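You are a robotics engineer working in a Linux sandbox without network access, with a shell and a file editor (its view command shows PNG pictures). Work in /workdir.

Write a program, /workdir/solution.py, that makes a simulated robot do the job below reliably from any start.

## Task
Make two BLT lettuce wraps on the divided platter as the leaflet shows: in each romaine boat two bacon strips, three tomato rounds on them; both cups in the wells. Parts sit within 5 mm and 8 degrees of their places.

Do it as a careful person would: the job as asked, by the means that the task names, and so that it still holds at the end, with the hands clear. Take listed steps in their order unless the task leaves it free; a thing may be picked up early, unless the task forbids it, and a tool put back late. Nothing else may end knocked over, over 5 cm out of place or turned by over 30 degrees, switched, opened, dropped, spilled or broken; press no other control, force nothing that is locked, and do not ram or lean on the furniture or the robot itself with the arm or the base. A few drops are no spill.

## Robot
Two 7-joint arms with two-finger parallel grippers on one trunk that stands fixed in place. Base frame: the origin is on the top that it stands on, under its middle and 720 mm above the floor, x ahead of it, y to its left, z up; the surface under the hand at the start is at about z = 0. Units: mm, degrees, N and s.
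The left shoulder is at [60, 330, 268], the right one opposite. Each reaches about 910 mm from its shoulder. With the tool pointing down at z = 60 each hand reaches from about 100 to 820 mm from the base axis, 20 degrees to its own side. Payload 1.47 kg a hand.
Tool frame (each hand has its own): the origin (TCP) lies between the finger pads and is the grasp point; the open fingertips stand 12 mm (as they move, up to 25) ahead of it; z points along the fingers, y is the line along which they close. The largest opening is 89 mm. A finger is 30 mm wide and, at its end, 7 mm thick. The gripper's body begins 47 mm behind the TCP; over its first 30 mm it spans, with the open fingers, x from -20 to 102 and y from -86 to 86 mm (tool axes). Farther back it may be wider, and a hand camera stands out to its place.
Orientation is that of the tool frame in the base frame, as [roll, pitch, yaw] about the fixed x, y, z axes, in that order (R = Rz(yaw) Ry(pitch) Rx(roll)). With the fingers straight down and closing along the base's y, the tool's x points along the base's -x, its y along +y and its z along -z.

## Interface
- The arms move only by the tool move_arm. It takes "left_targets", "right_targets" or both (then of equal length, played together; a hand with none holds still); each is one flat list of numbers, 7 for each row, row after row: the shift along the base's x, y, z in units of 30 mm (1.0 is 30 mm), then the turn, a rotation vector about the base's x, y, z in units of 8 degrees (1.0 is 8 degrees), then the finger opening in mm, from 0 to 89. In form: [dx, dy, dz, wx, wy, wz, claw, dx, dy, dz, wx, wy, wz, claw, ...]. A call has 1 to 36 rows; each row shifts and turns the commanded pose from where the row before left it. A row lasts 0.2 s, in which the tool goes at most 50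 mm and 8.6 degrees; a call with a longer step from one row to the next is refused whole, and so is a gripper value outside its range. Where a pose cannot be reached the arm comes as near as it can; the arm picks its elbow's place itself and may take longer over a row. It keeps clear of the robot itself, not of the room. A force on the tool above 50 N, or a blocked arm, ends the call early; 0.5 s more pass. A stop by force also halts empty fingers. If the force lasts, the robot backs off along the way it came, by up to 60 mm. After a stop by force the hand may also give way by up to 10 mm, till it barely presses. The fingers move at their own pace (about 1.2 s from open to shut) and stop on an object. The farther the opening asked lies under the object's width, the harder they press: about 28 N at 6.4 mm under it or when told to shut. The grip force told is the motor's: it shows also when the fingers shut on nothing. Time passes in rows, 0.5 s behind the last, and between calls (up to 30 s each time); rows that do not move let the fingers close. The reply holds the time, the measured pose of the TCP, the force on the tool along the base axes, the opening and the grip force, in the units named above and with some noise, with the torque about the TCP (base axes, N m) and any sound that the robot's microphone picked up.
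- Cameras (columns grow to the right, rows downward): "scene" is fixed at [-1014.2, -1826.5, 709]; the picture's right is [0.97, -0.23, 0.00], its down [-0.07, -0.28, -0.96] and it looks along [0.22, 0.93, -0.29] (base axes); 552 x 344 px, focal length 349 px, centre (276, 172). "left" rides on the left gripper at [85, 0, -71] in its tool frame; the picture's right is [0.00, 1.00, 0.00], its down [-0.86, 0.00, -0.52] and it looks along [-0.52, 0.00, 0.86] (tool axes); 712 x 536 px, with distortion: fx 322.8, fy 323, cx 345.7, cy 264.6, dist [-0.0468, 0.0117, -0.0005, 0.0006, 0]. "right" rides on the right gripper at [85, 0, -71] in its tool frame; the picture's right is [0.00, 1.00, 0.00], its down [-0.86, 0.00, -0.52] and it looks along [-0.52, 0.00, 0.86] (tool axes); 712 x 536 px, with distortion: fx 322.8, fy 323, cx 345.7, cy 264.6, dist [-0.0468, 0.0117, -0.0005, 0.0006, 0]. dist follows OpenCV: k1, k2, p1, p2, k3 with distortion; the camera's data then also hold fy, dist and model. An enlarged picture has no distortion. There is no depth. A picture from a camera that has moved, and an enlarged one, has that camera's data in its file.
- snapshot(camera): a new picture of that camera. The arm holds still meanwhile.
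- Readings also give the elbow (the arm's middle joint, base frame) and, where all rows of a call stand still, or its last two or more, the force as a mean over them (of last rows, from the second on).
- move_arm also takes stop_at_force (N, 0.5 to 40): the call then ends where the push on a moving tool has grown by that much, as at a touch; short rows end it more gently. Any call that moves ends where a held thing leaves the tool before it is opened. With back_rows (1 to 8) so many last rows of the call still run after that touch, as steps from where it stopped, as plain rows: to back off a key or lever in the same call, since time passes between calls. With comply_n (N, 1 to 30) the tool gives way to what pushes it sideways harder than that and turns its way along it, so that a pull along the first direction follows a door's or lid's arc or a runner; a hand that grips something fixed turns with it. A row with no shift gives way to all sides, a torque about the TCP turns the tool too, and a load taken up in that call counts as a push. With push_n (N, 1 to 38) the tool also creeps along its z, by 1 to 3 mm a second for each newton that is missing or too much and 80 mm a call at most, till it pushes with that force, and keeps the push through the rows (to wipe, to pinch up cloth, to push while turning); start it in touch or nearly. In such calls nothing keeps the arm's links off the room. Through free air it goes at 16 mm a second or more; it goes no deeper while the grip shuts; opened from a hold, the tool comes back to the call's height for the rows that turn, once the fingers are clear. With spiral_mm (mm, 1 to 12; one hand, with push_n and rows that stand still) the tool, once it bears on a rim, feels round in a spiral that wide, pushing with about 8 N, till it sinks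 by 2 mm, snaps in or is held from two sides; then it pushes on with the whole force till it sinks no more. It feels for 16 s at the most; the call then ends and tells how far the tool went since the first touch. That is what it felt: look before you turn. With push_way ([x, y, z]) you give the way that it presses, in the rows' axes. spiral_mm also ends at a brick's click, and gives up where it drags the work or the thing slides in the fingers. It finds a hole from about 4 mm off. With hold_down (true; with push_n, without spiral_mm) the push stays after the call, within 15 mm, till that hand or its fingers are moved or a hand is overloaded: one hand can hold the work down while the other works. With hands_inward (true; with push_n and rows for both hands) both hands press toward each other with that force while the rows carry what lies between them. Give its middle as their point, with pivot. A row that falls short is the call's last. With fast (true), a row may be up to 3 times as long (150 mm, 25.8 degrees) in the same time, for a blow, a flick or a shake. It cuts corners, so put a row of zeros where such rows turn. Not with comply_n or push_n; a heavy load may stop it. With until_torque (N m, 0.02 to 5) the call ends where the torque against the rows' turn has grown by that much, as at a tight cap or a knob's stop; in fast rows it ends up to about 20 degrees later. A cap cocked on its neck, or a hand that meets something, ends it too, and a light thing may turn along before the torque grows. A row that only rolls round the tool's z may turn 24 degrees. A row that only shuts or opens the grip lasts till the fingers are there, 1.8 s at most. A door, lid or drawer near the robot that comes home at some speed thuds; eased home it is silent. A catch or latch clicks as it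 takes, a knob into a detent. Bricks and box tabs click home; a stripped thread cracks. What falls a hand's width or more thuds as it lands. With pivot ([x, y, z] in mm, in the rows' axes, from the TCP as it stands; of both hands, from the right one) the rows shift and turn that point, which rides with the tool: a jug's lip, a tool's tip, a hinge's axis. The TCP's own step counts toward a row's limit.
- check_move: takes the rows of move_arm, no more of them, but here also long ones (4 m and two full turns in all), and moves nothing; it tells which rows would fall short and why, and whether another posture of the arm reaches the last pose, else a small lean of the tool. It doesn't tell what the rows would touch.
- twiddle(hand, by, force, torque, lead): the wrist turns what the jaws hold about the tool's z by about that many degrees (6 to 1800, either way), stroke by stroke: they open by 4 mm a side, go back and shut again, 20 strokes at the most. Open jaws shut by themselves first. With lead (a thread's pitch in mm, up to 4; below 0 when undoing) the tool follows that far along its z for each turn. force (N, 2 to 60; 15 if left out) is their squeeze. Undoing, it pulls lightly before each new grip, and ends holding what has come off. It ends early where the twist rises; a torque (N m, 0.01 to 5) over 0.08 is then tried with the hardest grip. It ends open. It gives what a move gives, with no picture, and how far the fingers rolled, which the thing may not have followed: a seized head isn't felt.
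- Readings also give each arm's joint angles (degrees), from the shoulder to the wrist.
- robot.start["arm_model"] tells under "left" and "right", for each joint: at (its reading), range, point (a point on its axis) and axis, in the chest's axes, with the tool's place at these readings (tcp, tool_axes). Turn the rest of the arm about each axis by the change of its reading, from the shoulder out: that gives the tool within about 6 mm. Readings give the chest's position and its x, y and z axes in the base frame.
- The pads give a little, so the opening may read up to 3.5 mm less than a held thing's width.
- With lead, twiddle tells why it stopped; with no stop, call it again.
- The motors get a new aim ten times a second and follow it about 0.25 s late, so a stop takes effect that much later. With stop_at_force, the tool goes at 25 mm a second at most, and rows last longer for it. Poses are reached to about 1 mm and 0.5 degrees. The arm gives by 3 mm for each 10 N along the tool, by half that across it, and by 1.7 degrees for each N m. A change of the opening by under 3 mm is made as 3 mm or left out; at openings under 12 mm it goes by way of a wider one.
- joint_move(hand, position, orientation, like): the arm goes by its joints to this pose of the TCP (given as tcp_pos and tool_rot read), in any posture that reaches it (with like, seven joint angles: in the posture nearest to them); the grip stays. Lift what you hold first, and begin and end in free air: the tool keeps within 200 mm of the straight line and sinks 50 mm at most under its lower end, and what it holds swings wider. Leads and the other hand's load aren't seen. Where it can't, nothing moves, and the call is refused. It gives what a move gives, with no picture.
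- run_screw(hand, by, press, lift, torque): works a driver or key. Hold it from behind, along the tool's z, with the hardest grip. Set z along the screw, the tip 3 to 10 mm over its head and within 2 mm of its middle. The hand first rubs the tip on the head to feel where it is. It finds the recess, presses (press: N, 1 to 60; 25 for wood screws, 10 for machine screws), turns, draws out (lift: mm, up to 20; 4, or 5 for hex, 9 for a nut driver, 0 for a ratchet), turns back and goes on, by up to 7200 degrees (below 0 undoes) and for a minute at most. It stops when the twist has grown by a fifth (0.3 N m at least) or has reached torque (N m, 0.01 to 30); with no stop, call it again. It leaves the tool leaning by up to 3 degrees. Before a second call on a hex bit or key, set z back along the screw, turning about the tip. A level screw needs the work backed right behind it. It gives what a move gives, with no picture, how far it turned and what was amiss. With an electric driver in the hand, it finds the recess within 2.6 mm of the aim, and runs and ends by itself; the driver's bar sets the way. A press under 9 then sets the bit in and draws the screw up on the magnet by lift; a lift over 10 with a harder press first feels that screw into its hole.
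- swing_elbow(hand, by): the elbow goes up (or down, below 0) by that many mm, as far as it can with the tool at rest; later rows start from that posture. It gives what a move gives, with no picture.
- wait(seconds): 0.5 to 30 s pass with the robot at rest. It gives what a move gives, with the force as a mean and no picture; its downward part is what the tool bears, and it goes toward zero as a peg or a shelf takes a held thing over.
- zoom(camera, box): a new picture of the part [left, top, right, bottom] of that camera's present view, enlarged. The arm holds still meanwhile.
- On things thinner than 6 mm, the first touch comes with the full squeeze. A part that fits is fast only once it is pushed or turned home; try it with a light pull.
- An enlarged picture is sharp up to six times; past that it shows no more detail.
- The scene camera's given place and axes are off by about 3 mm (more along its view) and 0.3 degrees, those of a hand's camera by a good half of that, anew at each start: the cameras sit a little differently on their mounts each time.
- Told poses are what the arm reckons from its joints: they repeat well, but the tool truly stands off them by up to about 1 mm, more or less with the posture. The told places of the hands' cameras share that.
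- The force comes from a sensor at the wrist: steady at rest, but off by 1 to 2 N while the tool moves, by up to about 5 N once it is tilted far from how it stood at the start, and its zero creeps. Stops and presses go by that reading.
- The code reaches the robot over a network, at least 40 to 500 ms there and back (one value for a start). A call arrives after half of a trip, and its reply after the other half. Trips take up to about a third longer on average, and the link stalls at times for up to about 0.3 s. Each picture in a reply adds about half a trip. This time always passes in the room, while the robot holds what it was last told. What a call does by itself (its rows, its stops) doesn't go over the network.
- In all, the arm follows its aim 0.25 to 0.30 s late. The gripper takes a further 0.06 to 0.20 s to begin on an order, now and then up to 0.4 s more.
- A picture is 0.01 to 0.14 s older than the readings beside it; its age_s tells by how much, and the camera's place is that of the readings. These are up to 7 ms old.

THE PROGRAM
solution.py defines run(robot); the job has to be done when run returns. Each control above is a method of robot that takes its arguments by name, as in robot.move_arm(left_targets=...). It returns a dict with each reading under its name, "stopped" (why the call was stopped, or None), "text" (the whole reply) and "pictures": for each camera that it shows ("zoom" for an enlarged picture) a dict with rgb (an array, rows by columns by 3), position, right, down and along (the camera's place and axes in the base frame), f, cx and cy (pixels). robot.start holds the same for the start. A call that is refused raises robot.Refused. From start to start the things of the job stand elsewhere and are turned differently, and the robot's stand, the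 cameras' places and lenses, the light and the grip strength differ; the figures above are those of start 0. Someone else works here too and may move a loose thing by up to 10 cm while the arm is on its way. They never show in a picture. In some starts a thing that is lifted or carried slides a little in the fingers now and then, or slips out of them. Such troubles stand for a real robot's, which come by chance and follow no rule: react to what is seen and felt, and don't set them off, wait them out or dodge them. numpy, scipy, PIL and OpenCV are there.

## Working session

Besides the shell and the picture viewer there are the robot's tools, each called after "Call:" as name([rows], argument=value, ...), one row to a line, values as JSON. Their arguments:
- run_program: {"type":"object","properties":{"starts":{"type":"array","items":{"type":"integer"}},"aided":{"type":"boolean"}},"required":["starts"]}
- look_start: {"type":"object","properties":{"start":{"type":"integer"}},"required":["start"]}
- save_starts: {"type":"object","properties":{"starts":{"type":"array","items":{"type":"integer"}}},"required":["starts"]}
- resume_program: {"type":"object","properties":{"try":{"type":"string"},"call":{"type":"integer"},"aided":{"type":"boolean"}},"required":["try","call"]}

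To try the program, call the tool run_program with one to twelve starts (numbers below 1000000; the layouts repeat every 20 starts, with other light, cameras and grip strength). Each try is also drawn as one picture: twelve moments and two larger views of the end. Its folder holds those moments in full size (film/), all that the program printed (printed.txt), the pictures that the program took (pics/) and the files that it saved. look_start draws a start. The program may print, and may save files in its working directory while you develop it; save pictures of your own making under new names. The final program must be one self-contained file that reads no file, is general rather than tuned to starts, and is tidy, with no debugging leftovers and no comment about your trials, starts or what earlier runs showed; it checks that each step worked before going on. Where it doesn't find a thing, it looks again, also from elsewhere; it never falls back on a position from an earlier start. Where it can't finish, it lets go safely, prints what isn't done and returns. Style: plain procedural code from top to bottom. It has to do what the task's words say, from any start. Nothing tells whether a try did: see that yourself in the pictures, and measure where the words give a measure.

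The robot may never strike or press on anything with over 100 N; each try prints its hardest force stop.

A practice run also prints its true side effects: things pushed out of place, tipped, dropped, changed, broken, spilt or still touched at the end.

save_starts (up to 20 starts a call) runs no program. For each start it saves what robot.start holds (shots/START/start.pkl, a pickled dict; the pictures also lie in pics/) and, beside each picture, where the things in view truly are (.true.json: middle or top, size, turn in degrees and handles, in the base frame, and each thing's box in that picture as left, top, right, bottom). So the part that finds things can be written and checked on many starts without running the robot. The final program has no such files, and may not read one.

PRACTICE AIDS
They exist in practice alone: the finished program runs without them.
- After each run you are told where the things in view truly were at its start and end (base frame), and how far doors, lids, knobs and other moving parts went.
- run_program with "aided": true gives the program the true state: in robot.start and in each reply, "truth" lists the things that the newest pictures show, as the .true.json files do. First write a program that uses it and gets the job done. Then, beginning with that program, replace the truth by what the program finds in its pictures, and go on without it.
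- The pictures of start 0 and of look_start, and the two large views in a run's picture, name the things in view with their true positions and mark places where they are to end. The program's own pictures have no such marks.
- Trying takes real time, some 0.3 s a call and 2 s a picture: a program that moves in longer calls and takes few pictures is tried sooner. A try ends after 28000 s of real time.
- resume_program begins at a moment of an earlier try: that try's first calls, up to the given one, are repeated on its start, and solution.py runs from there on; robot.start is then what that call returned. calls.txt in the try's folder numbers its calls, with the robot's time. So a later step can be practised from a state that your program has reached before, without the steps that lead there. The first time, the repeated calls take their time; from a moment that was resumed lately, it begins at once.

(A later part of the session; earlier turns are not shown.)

View /workdir/v/a.png

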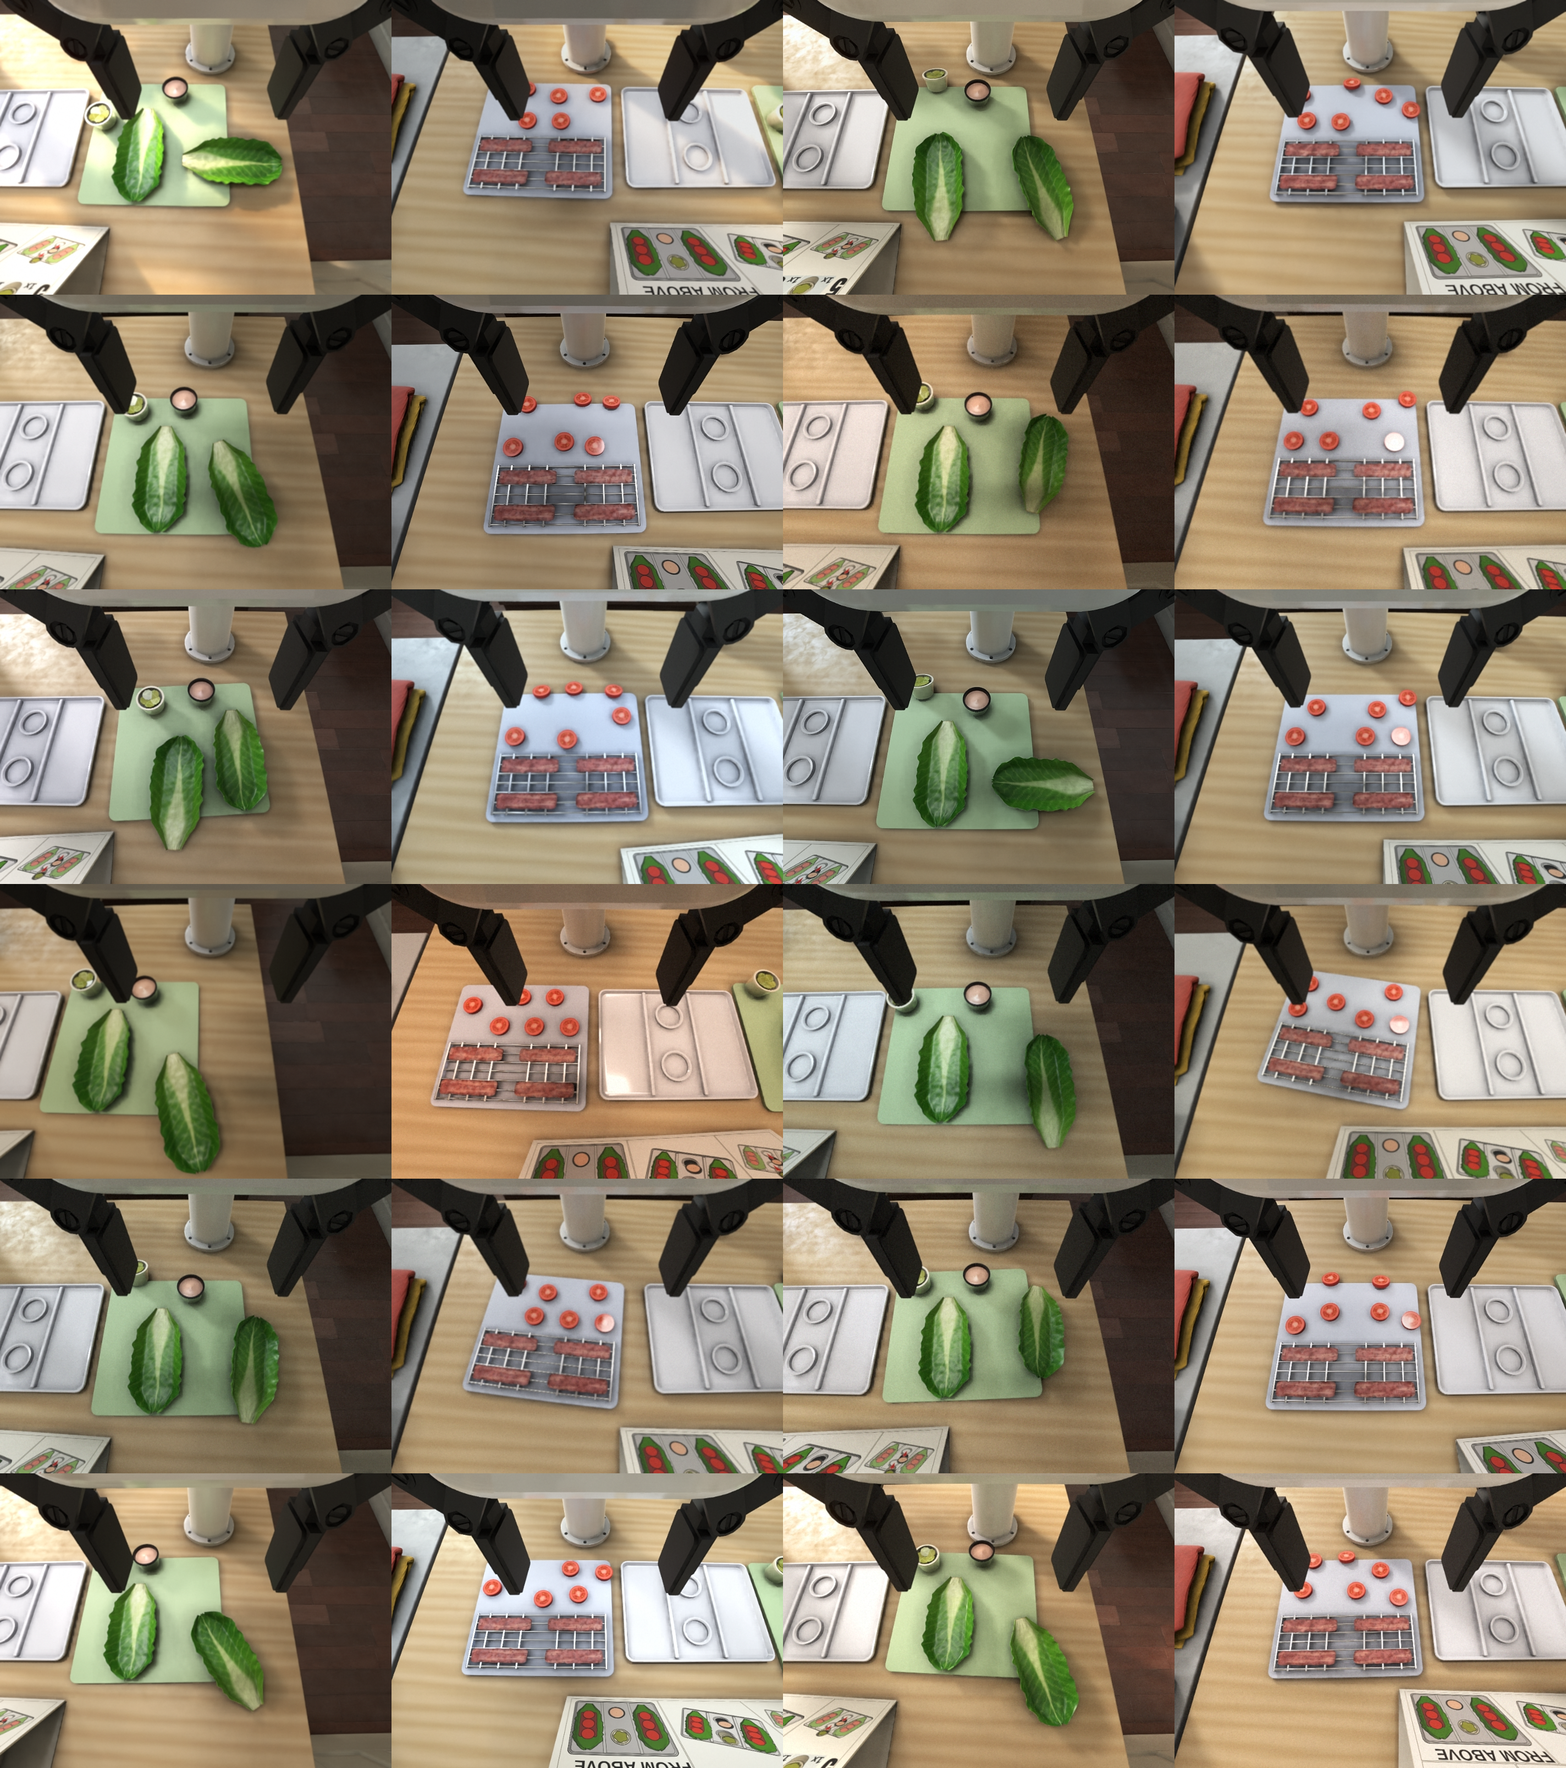

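```bash
cd /workdir && ls && cat base.py && cat ex7.py && cat mont.py
```

```text
base.py
ex1.py
ex2.py
ex3.py
ex4.py
ex5.py
ex6.py
ex7.py
mont.py
pics
rect.py
runs
shots
solution.py
start0
summ.py
v
import pickle, time
import numpy as np
from scipy.spatial.transform import Rotation as Rot

S = {}
def rot_of(r): return Rot.from_euler('xyz', r, degrees=True).as_matrix()
def down(yaw=0., pitch=0., roll=0.):
    return Rot.from_euler('ZYX', [yaw, pitch, roll], degrees=True).as_matrix() @ np.diag([-1., 1., -1.])
def tip(w): return 12+np.sqrt(55**2-(35.465-(88.9-w)/2)**2)-42.04
def init(robot):
    S['r'] = robot; S['last'] = robot.start
    S['g'] = {h: min(89., robot.start[h+'_gripper_width']) for h in ('left','right')}
def pose(h): return np.array(S['last'][h+'_tcp_pos'],float), rot_of(S['last'][h+'_tool_rot'])
BASE={'left':np.array([60.,330]),'right':np.array([60.,-330])}
def wrap(a): return (a+180)%360-180
def yaw_of(R): return np.degrees(np.arctan2(-R[0,1],R[1,1]))
def az_of(h,p): d=np.asarray(p)[:2]-BASE[h]; return np.degrees(np.arctan2(d[1],d[0]))
def Rz(a): return Rot.from_euler('z',a,degrees=True).as_matrix()
def rows_to(h, p, R, g, step=45., turn=8., via=()):
    p0, R0 = pose(h); rows=[]
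    j7=S['last'][h+'_joint angles'][6]*(1 if h=='left' else -1)
    if g is not None: S['g'][h] = g
    for p1,R1 in list(via)+[(p,R)]:
        p1 = p0 if p1 is None else np.array(p1, float); R1 = R0 if R1 is None else R1
        y0,y1=yaw_of(R0),yaw_of(R1); daz=wrap(az_of(h,p1)-az_of(h,p0)); dy=wrap(y1-y0)
        if abs(j7+dy-daz)>185: dy-=360*np.sign(j7+dy-daz)
        j7+=dy-daz
        T0=Rz(-y0)@R0; w=Rot.from_matrix(Rz(-y1)@R1@T0.T).as_rotvec(degrees=True)
        d = p1 - p0
        n = int(max(1, np.ceil(np.linalg.norm(d) / step), np.ceil(np.hypot(dy,np.linalg.norm(w)) / turn)))
        Rp=R0
        for i in range(1,n+1):
            Rn=Rz(y0+dy*i/n)@Rot.from_rotvec(w*i/n,degrees=True).as_matrix()@T0
            rows.append(list(d/n/30)+list(Rot.from_matrix(Rn@Rp.T).as_rotvec(degrees=True)/8)+[S['g'][h]]); Rp=Rn
        p0,R0=p1,R1
    return rows
def flat(rows): return [float(x) for r in rows for x in r]
def go(h, p=None, R=None, g=None, step=45., hold=0, via=(), **kw):
    rows = rows_to(h, p, R, g, step, via=via) + [[0]*6+[S['g'][h]]]*hold
    for i in range(0, len(rows), 36):
        o = S['r'].move_arm(**{h + '_targets': flat(rows[i:i + 36])}, **kw)
        S['last'] = o
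        if o['stopped']:
            print('STOP', o['stopped'][:150] if 'as was asked' not in o['stopped'] else 'touch')
            break
    return o
def grip(h, g, hold=1):
    S['g'][h]=g
    S['last']=o=S['r'].move_arm(**{h+'_targets': [0,0,0,0,0,0,g]*(1+hold)})
    return o
def rep(h, tag='', J=True):
    o=S['last']
    print(tag, o['t'], o[h+'_tcp_pos'], o[h+'_tool_rot'], 'F', o[h+'_force'], 'w', o[h+'_gripper_width'], 'ff', o[h+'_finger_force'], [round(j) for j in o[h+'_joint angles']] if J else '')
def snap(h, name, box=None):
    o = S['r'].snapshot(camera=h) if box is None else S['r'].zoom(camera=h, box=box)
    pickle.dump(o, open(name + '.pkl', 'wb'))
    return o
def truth(o, name, near=None):
    L=[t for t in o['truth'] if name in t['name']]
    if near is not None: L.sort(key=lambda t: np.hypot(t['centre'][0]-near[0], t['centre'][1]-near[1])); L=L[:1]
    return [(t['centre'],t['yaw'],t['tilt']) for t in L]
def home(h):
    s=1 if h=='left' else -1
    go(h,[370,310*s,280])
    R=down(180,12)
    S['last']=S['r'].joint_move(hand=h,position=[370,310*s,260],orientation=[float(x) for x in Rot.from_matrix(R).as_euler('xyz',degrees=True)],like=[0,-35,0,140,0,70,0])
def shot(h,name):
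    o=S['r'].snapshot(camera=h); o['tool']=pose(h); o['w']=S['last'][h+'_gripper_width']; o['hand']=h
    pickle.dump(o,open(name+'.pkl','wb')); return o
def two(h,c,yaw,z,name,back=0):
    R=down(yaw); p=np.array([c[0],c[1],z])+R[:,0]*back
    d=p[:2]-BASE[h]; r=np.linalg.norm(d)
    if r<205: p[:2]=BASE[h]+d/r*205
    go(h,p+R[:,1]*70+[0,0,60],R); shot(h,name+'A'); go(h,p,R); shot(h,name+'B')
def run(robot):
    init(robot)
    home('left'); rep('left'); home('right')
    L=shot('left','ovL'); Rr=shot('right','ovR')
    allt={'truth':robot.start['truth']+L['truth']+Rr['truth']}
    pl=truth(allt,'platter')[0][0]
    h='left'
    for k,b in enumerate(truth(L,'boat')):
        yaw=b[1]+90
        if abs(wrap(yaw-az_of(h,b[0])-180))>140: yaw+=180
        two(h,b[0],yaw,140,'boat%d'%k,30)
    for n in ('pickle','sauce'):
        c=truth(L,n)[0][0]; two(h,c,180+az_of(h,c)/2,120,n)
    for hh in ('left','right'):
        h=hh; s=1 if h=='left' else -1
        if h=='right':
            T=sorted(truth(Rr,'tomato'),key=lambda t:t[0][0])
            for k,t in enumerate([T[0],T[-1]]): two(h,t[0],180+az_of(h,t[0])/2,100,'tom%d'%k)
            b=truth(Rr,'strip')[1]; two(h,b[0],b[1]+90,100,'bac')
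            go(h,[pl[0],pl[1]-50,190],down(180,0))
        go(h,[pl[0]+20,pl[1],190],down(180,12)); shot(h,'pl180'+h)
        go(h,[pl[0],pl[1]+s*30,190],down(180-s*90,12)); shot(h,'pl90'+h)
        go(h,[pl[0]-20,pl[1],190],down(0,12)); shot(h,'pl0'+h); rep(h)
        if h=='left': go(h,[370,330,260],down(30,0))
import sys,pickle,numpy as np
from PIL import Image
def load(f):
    if f.endswith('.pkl'):
        o=pickle.load(open(f,'rb')); return list(o['pictures'].values())[0]['rgb']
    return np.array(Image.open(f).convert('RGB'))
out=sys.argv[1]; nc=int(sys.argv[2]); sc=float(sys.argv[3]); ims=[load(f)[::-1,::-1] for f in sys.argv[4:]]
H=max(i.shape[0] for i in ims); W=max(i.shape[1] for i in ims)
M=np.zeros((H*((len(ims)+nc-1)//nc),W*nc,3),np.uint8)
for k,i in enumerate(ims): M[k//nc*H:k//nc*H+i.shape[0],k%nc*W:k%nc*W+i.shape[1]]=i
Image.fromarray(M).resize((int(M.shape[1]*sc),int(M.shape[0]*sc)),Image.LANCZOS).save(out)
```

```bash
cd /workdir && cat summ.py && python3 summ.py | head -80; ls runs; ls runs/010_start40
```

```text
import json,sys,pickle
for i in range(20):
    s=pickle.load(open(f'shots/{i}/start.pkl','rb'))
    T={}
    for c in ['scene','left','right']:
        for t in json.load(open(f'shots/{i}/pics/000_{c}.true.json'))['things']:
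            T[(t['name'],tuple(t['centre']))]=t
    print('---',i,s['left_tcp_pos'],s['left_tool_rot'],s['right_tcp_pos'],s['right_tool_rot'],s['chest position'])
    names=sorted(set(k[0] for k in T))
    for n in names:
        L=[t for k,t in T.items() if k[0]==n]
        print('  ',n,L[0]['size'],' | '.join(f"{[int(x) for x in t['centre']]} y{t['yaw']:.0f}"+(f" t{t['tilt']}" if t['tilt'] else '') for t in L))
--- 0 [428.6, 174.0, 285.9] [-180.0, 0.0, 180.0] [345.5, -184.8, 345.3] [-179.9, 0.0, -179.9] [0.2, 0.1, 268.1]
   crisp bacon strip [27.0, 108.0, 4.0] [320, -347, 18] y-1 | [382, -348, 18] y-1 | [317, -487, 18] y-1 | [379, -488, 18] y-1
   divided platter [294.0, 226.0, 14.0] [285, -100, 7] y-90
   green prep board [286.0, 271.0, 8.0] [294, 218, 4] y-91
   lettuce wrap leaflet [420.0, 193.0, 265.0] [562, -72, 133] y-91
   pickle cup [56.0, 56.0, 33.0] [255, 99, 25] y89
   roma tomato round [40.0, 40.0, 8.0] [196, -389, 12] y50 | [260, -380, 12] y-91 | [258, -452, 12] y-91 | [177, -463, 12] y-76 | [192, -301, 12] y27 | [165, -527, 12] y79
   romaine boat [92.0, 196.0, 26.0] [350, 370, 20] y-1 t7 | [326, 189, 21] y-91
--- 1 [447.4, 263.3, 300.4] [-180.0, 0.0, -180.0] [446.9, -119.8, 263.3] [-180.0, -0.1, 180.0] [0.2, 0.0, 268.1]
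   bacon rack board [286.0, 256.0, 16.0] [295, -365, 8] y-90
   crisp bacon strip [27.0, 108.0, 4.0] [327, -295, 18] y0 | [389, -295, 18] y0 | [327, -435, 18] y0 | [389, -435, 18] y0
   divided platter [294.0, 226.0, 14.0] [285, -50, 7] y-90
   green prep board [286.0, 271.0, 8.0] [300, 265, 4] y-90
   lettuce wrap leaflet [420.0, 193.0, 265.0] [555, -50, 133] y-90
   roma tomato round [40.0, 40.0, 8.0] [234, -235, 12] y95 | [263, -384, 12] y127 | [260, -456, 12] y145 | [194, -477, 12] y155 | [199, -293, 12] y-90 | [163, -365, 11] y115 t21
   romaine boat [92.0, 196.0, 26.0] [392, 418, 20] y107 t9 | [388, 229, 21] y95
--- 2 [368.5, 134.1, 338.5] [180.0, 0.0, -180.0] [424.9, -184.0, 238.2] [179.8, -0.1, -180.0] [0.1, -0.1, 268.1]
   bacon rack board [286.0, 256.0, 16.0] [356, -361, 8] y-89
   crisp bacon strip [27.0, 108.0, 4.0] [387, -290, 18] y1 | [449, -290, 18] y1 | [388, -430, 18] y1 | [450, -429, 18] y1
   divided platter [294.0, 226.0, 14.0] [335, -50, 7] y-90
   lettuce wrap leaflet [420.0, 193.0, 265.0] [609, -69, 133] y-92
   pickle cup [56.0, 56.0, 33.0] [248, 173, 25] y-90
   roma tomato round [40.0, 40.0, 8.0] [326, -306, 12] y-72 | [317, -367, 12] y83 | [329, -469, 12] y-89 | [223, -269, 11] y-155 t21 | [215, -332, 9] y-89 t15
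   romaine boat [92.0, 196.0, 26.0] [410, 376, 21] y-70 | [382, 237, 21] y-90
   special sauce cup [56.0, 56.0, 33.0] [235, 274, 25] y-83
--- 3 [407.7, 218.8, 280.2] [180.0, 0.0, -179.9] [437.9, -150.0, 247.2] [-180.0, 0.0, -180.0] [-0.0, 0.1, 267.9]
   bacon rack board [286.0, 256.0, 16.0] [345, -365, 8] y-90
   crisp bacon strip [27.0, 108.0, 4.0] [377, -295, 18] y0 | [439, -295, 18] y0 | [377, -435, 18] y0 | [439, -435, 18] y0
   divided platter [294.0, 226.0, 14.0] [335, -50, 7] y-90
   green prep board [286.0, 271.0, 8.0] [353, 263, 4] y-90
   lettuce wrap leaflet [420.0, 193.0, 265.0] [605, -50, 133] y-90
   pickle cup [56.0, 56.0, 33.0] [224, 176, 25] y149
   roma tomato round [40.0, 40.0, 8.0] [319, -271, 12] y171 | [317, -401, 12] y-90 | [317, -473, 12] y-90
   romaine boat [92.0, 196.0, 26.0] [360, 418, 19] y74 t9 | [384, 235, 21] y-90
   special sauce cup [56.0, 56.0, 33.0] [251, 297, 25] y-90
--- 4 [409.8, 215.9, 320.2] [180.0, 0.0, -179.9] [430.2, -169.8, 284.7] [179.9, 0.0, 180.0] [0.3, -0.0, 268.0]
   crisp bacon strip [27.0, 108.0, 4.0] [376, -287, 18] y1 | [438, -286, 18] y1 | [378, -427, 18] y1 | [440, -426, 18] y1
   divided platter [294.0, 226.0, 14.0] [335, -50, 7] y-90
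   green prep board [286.0, 271.0, 8.0] [329, 282, 4] y-87
   lettuce wrap leaflet [420.0, 193.0, 265.0] [599, -48, 133] y-86
   pickle cup [56.0, 56.0, 33.0] [245, 207, 25] y-74
   roma tomato round [40.0, 40.0, 8.0] [272, -251, 12] y30 | [324, -361, 12] y151 | [212, -424, 10] y-89 t19 | [319, -466, 12] y-89 | [210, -265, 10] y-89 t19 | [203, -353, 9] y26 t14
   romaine boat [92.0, 196.0, 26.0] [355, 377, 21] y-87 | [418, 266, 21] y88
--- 5 [406.5, 222.3, 297.7] [180.0, 0.0, -179.9] [384.3, -75.5, 320.8] [180.0, 0.0, 180.0] [-0.1, -0.0, 268.0]
   crisp bacon strip [27.0, 108.0, 4.0] [377, -295, 18] y0 | [439, -295, 18] y0 | [377, -435, 18] y0 | [439, -435, 18] y0
   green prep board [286.0, 271.0, 8.0] [350, 265, 4] y-90
   lettuce wrap leaflet [420.0, 193.0, 265.0] [604, -86, 133] y-91
   pickle cup [56.0, 56.0, 33.0] [208, 178, 23] y-156 t23
   roma tomato round [40.0, 40.0, 8.0] [317, -257, 12] y-90 | [317, -329, 12] y-90 | [318, -471, 12] y-163 | [251, -435, 12] y76 | [227, -238, 12] y-107 | [256, -305, 12] y-148
   romaine boat [92.0, 196.0, 26.0] [411, 424, 20] y178 t4 | [382, 237, 21] y-90
   special sauce cup [56.0, 56.0, 33.0] [248, 298, 25] y-90
--- 6 [389.0, 48.4, 306.1] [-180.0, 0.0, -179.8] [373.4, -273.7, 322.2] [-180.0, 0.1, -180.0] [0.2, -0.1, 268.0]
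   crisp bacon strip [27.0, 108.0, 4.0] [369, -396, 18] y-1 | [431, -397, 18] y-1 | [367, -536, 18] y-1 | [429, -537, 18] y-1
   green prep board [286.0, 271.0, 8.0] [335, 156, 4] y-90
   lettuce wrap leaflet [420.0, 193.0, 265.0] [604, -198, 133] y-88
   pickle cup [56.0, 56.0, 33.0] [213, 61, 25] y58
   roma tomato round [40.0, 40.0, 8.0] [310, -357, 12] y-91 | [309, -429, 12] y-91 | [308, -501, 12] y-91 | [260, -569, 12] y-56 | [241, -392, 12] y-91 | [240, -463, 12] y-91
   romaine boat [92.0, 196.0, 26.0] [459, 278, 21] y-74 | [367, 128, 21] y-90
   special sauce cup [56.0, 56.0, 33.0] [234, 190, 25] y-90
--- 7 [504.8, 365.6, 277.8] [180.0, 0.0, -180.0] [389.5, -38.6, 284.6] [180.0, 0.0, -179.9] [0.0, 0.1, 268.0]
   crisp bacon strip [27.0, 108.0, 4.0] [377, -195, 18] y0 | [439, -195, 18] y0 | [377, -335, 18] y0 | [439, -335, 18] y0
   divided platter [294.0, 226.0, 14.0] [335, 50, 7] y-90
   green prep board [286.0, 271.0, 8.0] [350, 365, 4] y-90
   lettuce wrap leaflet [420.0, 193.0, 265.0] [599, -16, 133] y-89
   pickle cup [56.0, 56.0, 33.0] [248, 273, 25] y-90
   roma tomato round [40.0, 40.0, 8.0] [237, -372, 12] y99 | [319, -247, 12] y-90 | [317, -301, 12] y-90 | [317, -373, 12] y-90 | [226, -174, 12] y162 | [248, -307, 12] y-139
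   romaine boat [92.0, 196.0, 26.0] [382, 459, 21] y-90 | [382, 337, 21] y-90
--- 8 [415.1, 203.9, 281.6] [180.0, 0.0, -180.0] [372.6, -121.6, 332.6] [-180.0, 0.0, -180.0] [-0.1, 0.1, 268.1]
   crisp bacon strip [27.0, 108.0, 4.0] [357, -312, 18] y-10 | [418, -322, 18] y-10 | [333, -450, 18] y-10 | [394, -460, 18] y-10
   green prep board [286.0, 271.0, 8.0] [350, 265, 4] y-90
   lettuce wrap leaflet [420.0, 193.0, 265.0] [591, -164, 133] y-91
   pickle cup [56.0, 56.0, 33.0] [251, 144, 25] y-106
   roma tomato round [40.0, 40.0, 8.0] [305, -264, 12] y-100 | [292, -335, 12] y-100 | [206, -459, 12] y169 | [267, -477, 12] y-100 | [229, -273, 12] y73 | [253, -396, 12] y116
   romaine boat [92.0, 196.0, 26.0] [426, 424, 18] y91 t10 | [382, 237, 21] y-90
   special sauce cup [56.0, 56.0, 33.0] [248, 298, 25] y-90
--- 9 [394.6, 242.0, 310.5] [-180.0, 0.0, 180.0] [380.9, -89.4, 331.1] [180.0, 0.0, 180.0] [-0.1, -0.1, 267.9]
   crisp bacon strip [27.0, 108.0, 4.0] [377, -295, 18] y0 | [439, -295, 18] y0 | [377, -435, 18] y0 | [439, -435, 18] y0
   green prep board [286.0, 271.0, 8.0] [339, 277, 4] y-91
   lettuce wrap leaflet [420.0, 193.0, 265.0] [604, -86, 133] y-90
   pickle cup [56.0, 56.0, 33.0] [235, 188, 25] y-91
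002_start2
003_start2
004_start2
005_start1
006_start1
007_start14
008_start7
009_start27
009_start29
009_start7
010_start40
010_start41
010_start42
010_start43
010_start44
010_start45
010_start46
010_start48
010_start50
010_start51
010_start57
010_start58
bacA.pkl
bacB.pkl
boat0A.pkl
boat0B.pkl
boat1A.pkl
boat1B.pkl
calls.txt
film
film.png
ovL.pkl
ovR.pkl
pickleA.pkl
pickleB.pkl
pics
pl0left.pkl
pl0right.pkl
pl180left.pkl
pl180right.pkl
pl90left.pkl
pl90right.pkl
printed.txt
sauceA.pkl
sauceB.pkl
solution.py
tom0A.pkl
tom0B.pkl
tom1A.pkl
tom1B.pkl
```

```bash
cd /workdir && python3 mont.py v/m.png 3 0.7 runs/010_start4{0,1,2,3,4,6}/ovL.pkl && python3 mont.py v/m2.png 3 0.7 runs/010_start4{0,1,2,3,4,6}/ovR.pkl
```

```text
(no output)
```

View /workdir/v/m.png

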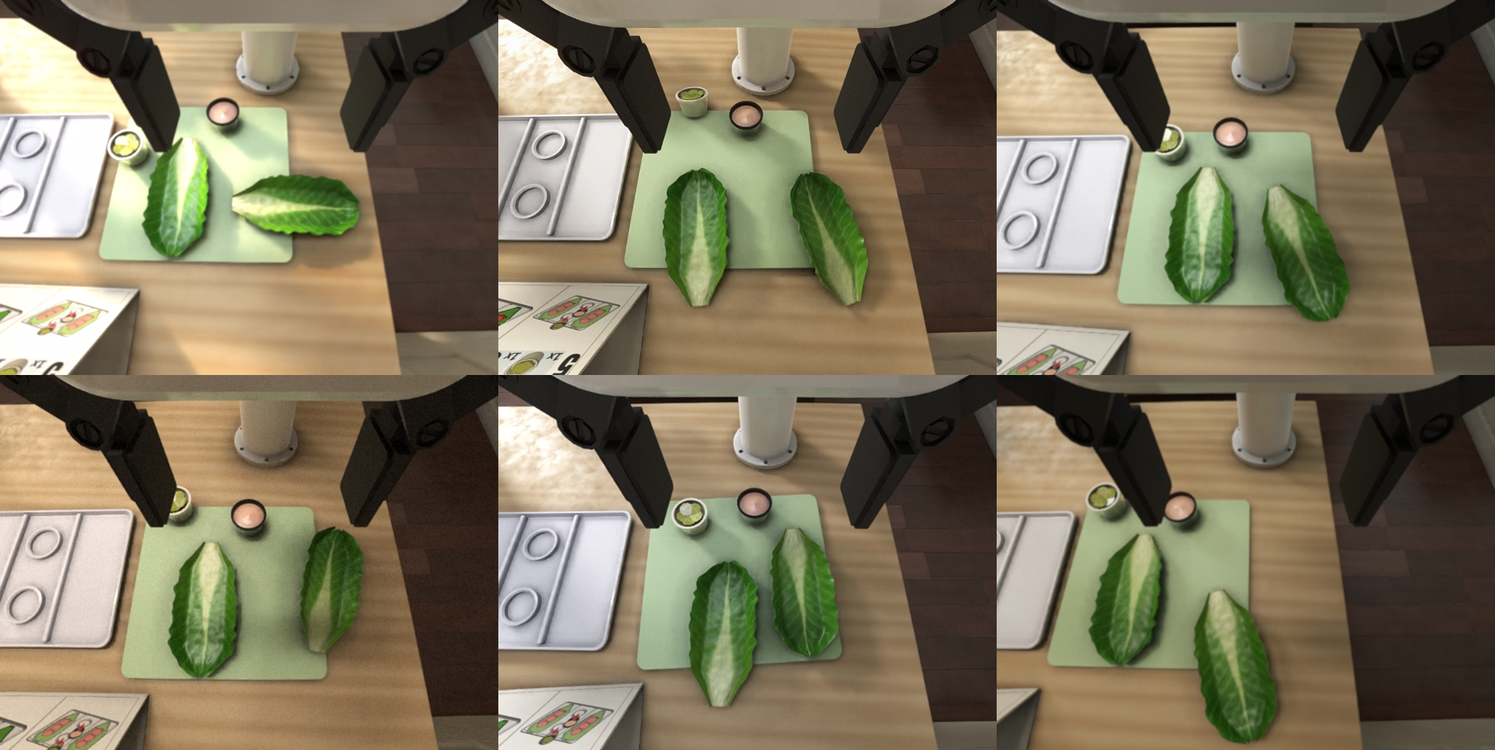

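View /workdir/v/m2.png

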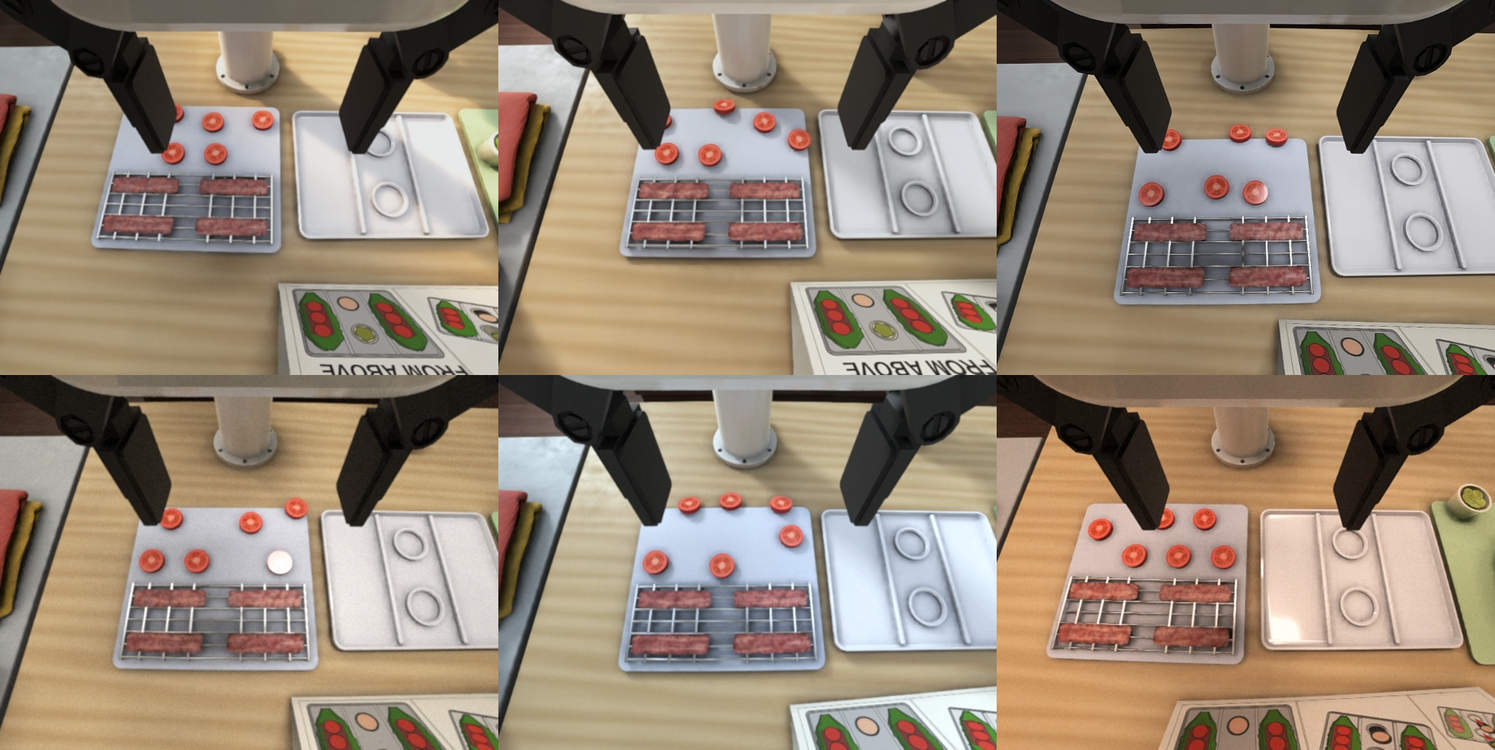

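```bash
cd /workdir && ls runs/008_start7/*.pkl | xargs -n1 basename | tr '\n' ' '; python3 mont.py v/m.png 3 0.7 runs/010_start46/{boat0B,pickleB,tom0B,tom1B,bacB,pl180right}.pkl runs/010_start41/{boat1A,sauceB,tom0A}.pkl
```

```text
bd0.pkl bd1.pkl bh0.pkl bh1.pkl bp0.pkl bp1.pkl bt0.pkl bt1.pkl ch0.pkl ch1.pkl cp0.pkl cp1.pkl ct0.pkl ct1.pkl cups.pkl end.pkl sd0.pkl sd1.pkl sd2.pkl sd3.pkl sh0.pkl sh1.pkl sh2.pkl sh3.pkl sp0.pkl sp1.pkl sp2.pkl sp3.pkl st0.pkl st1.pkl st2.pkl st3.pkl th0.pkl th1.pkl th2.pkl th3.pkl th4.pkl th5.pkl tp0.pkl tp1.pkl tp2.pkl tp3.pkl tp4.pkl tp5.pkl tt0.pkl tt1.pkl tt2.pkl tt3.pkl tt4.pkl tt5.pkl 
```

View /workdir/v/m.png

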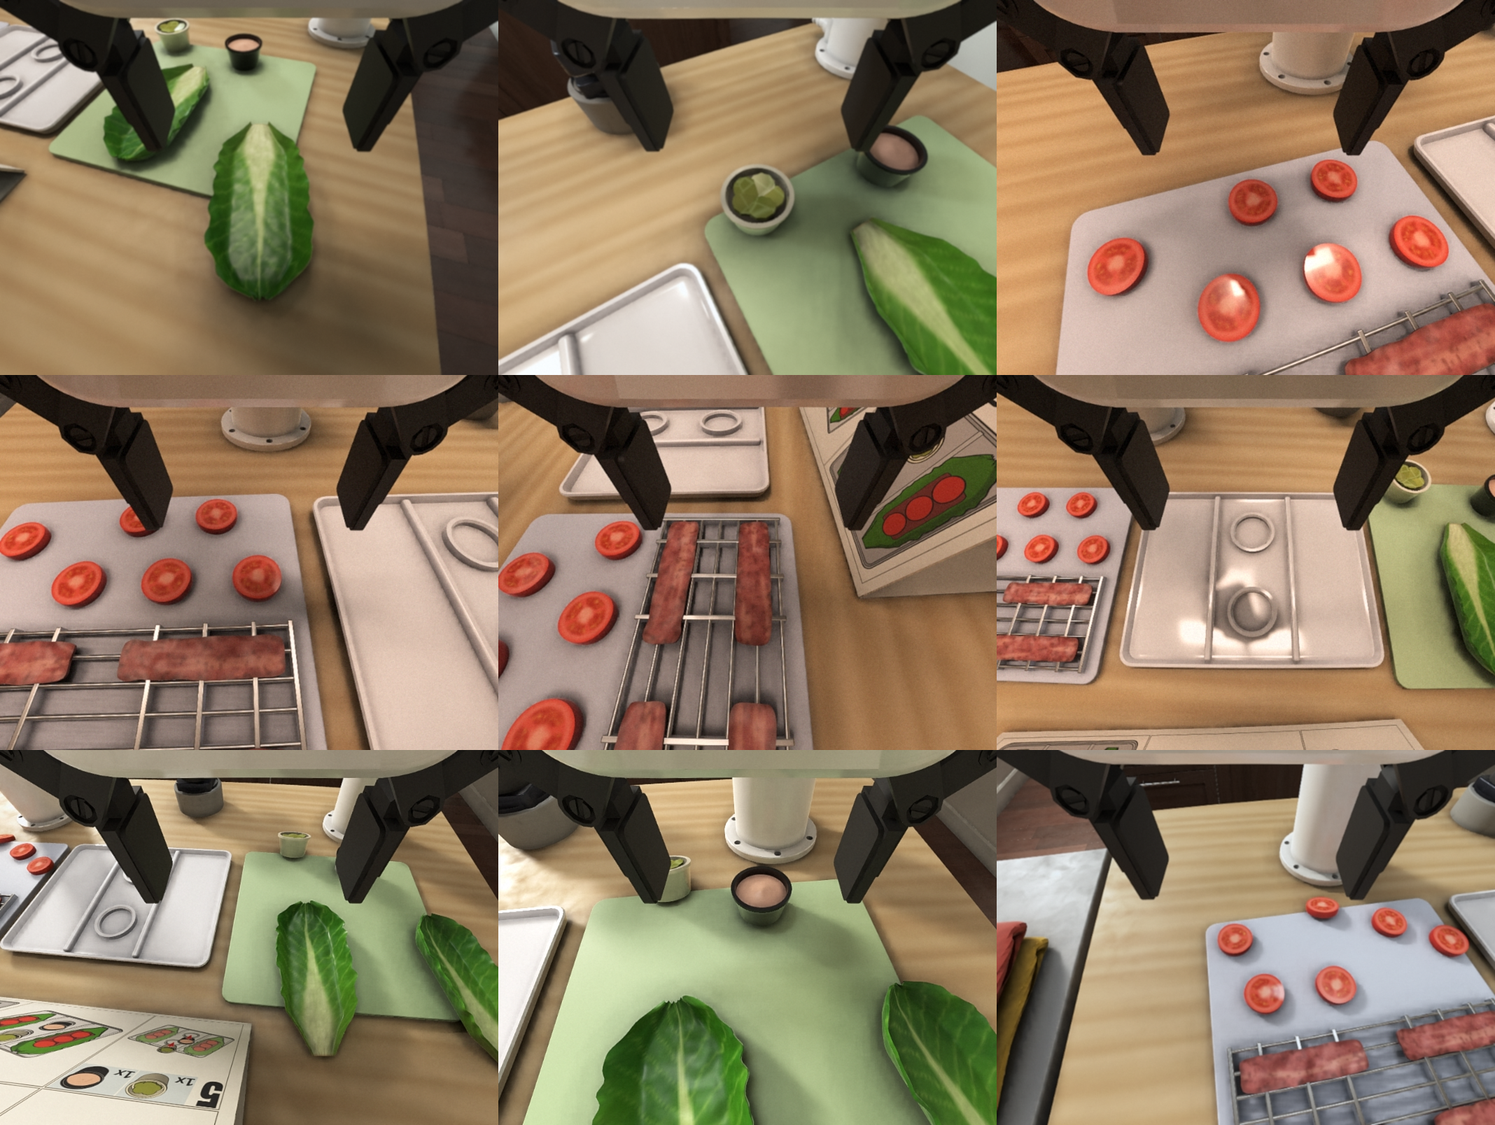

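```bash
cd /workdir && python3 mont.py v/m.png 3 0.7 runs/008_start7/{bh0,bt0,bp1,st1,sd1,sp1,tt1,tp2,ct0}.pkl
```

```text
(no output)
```

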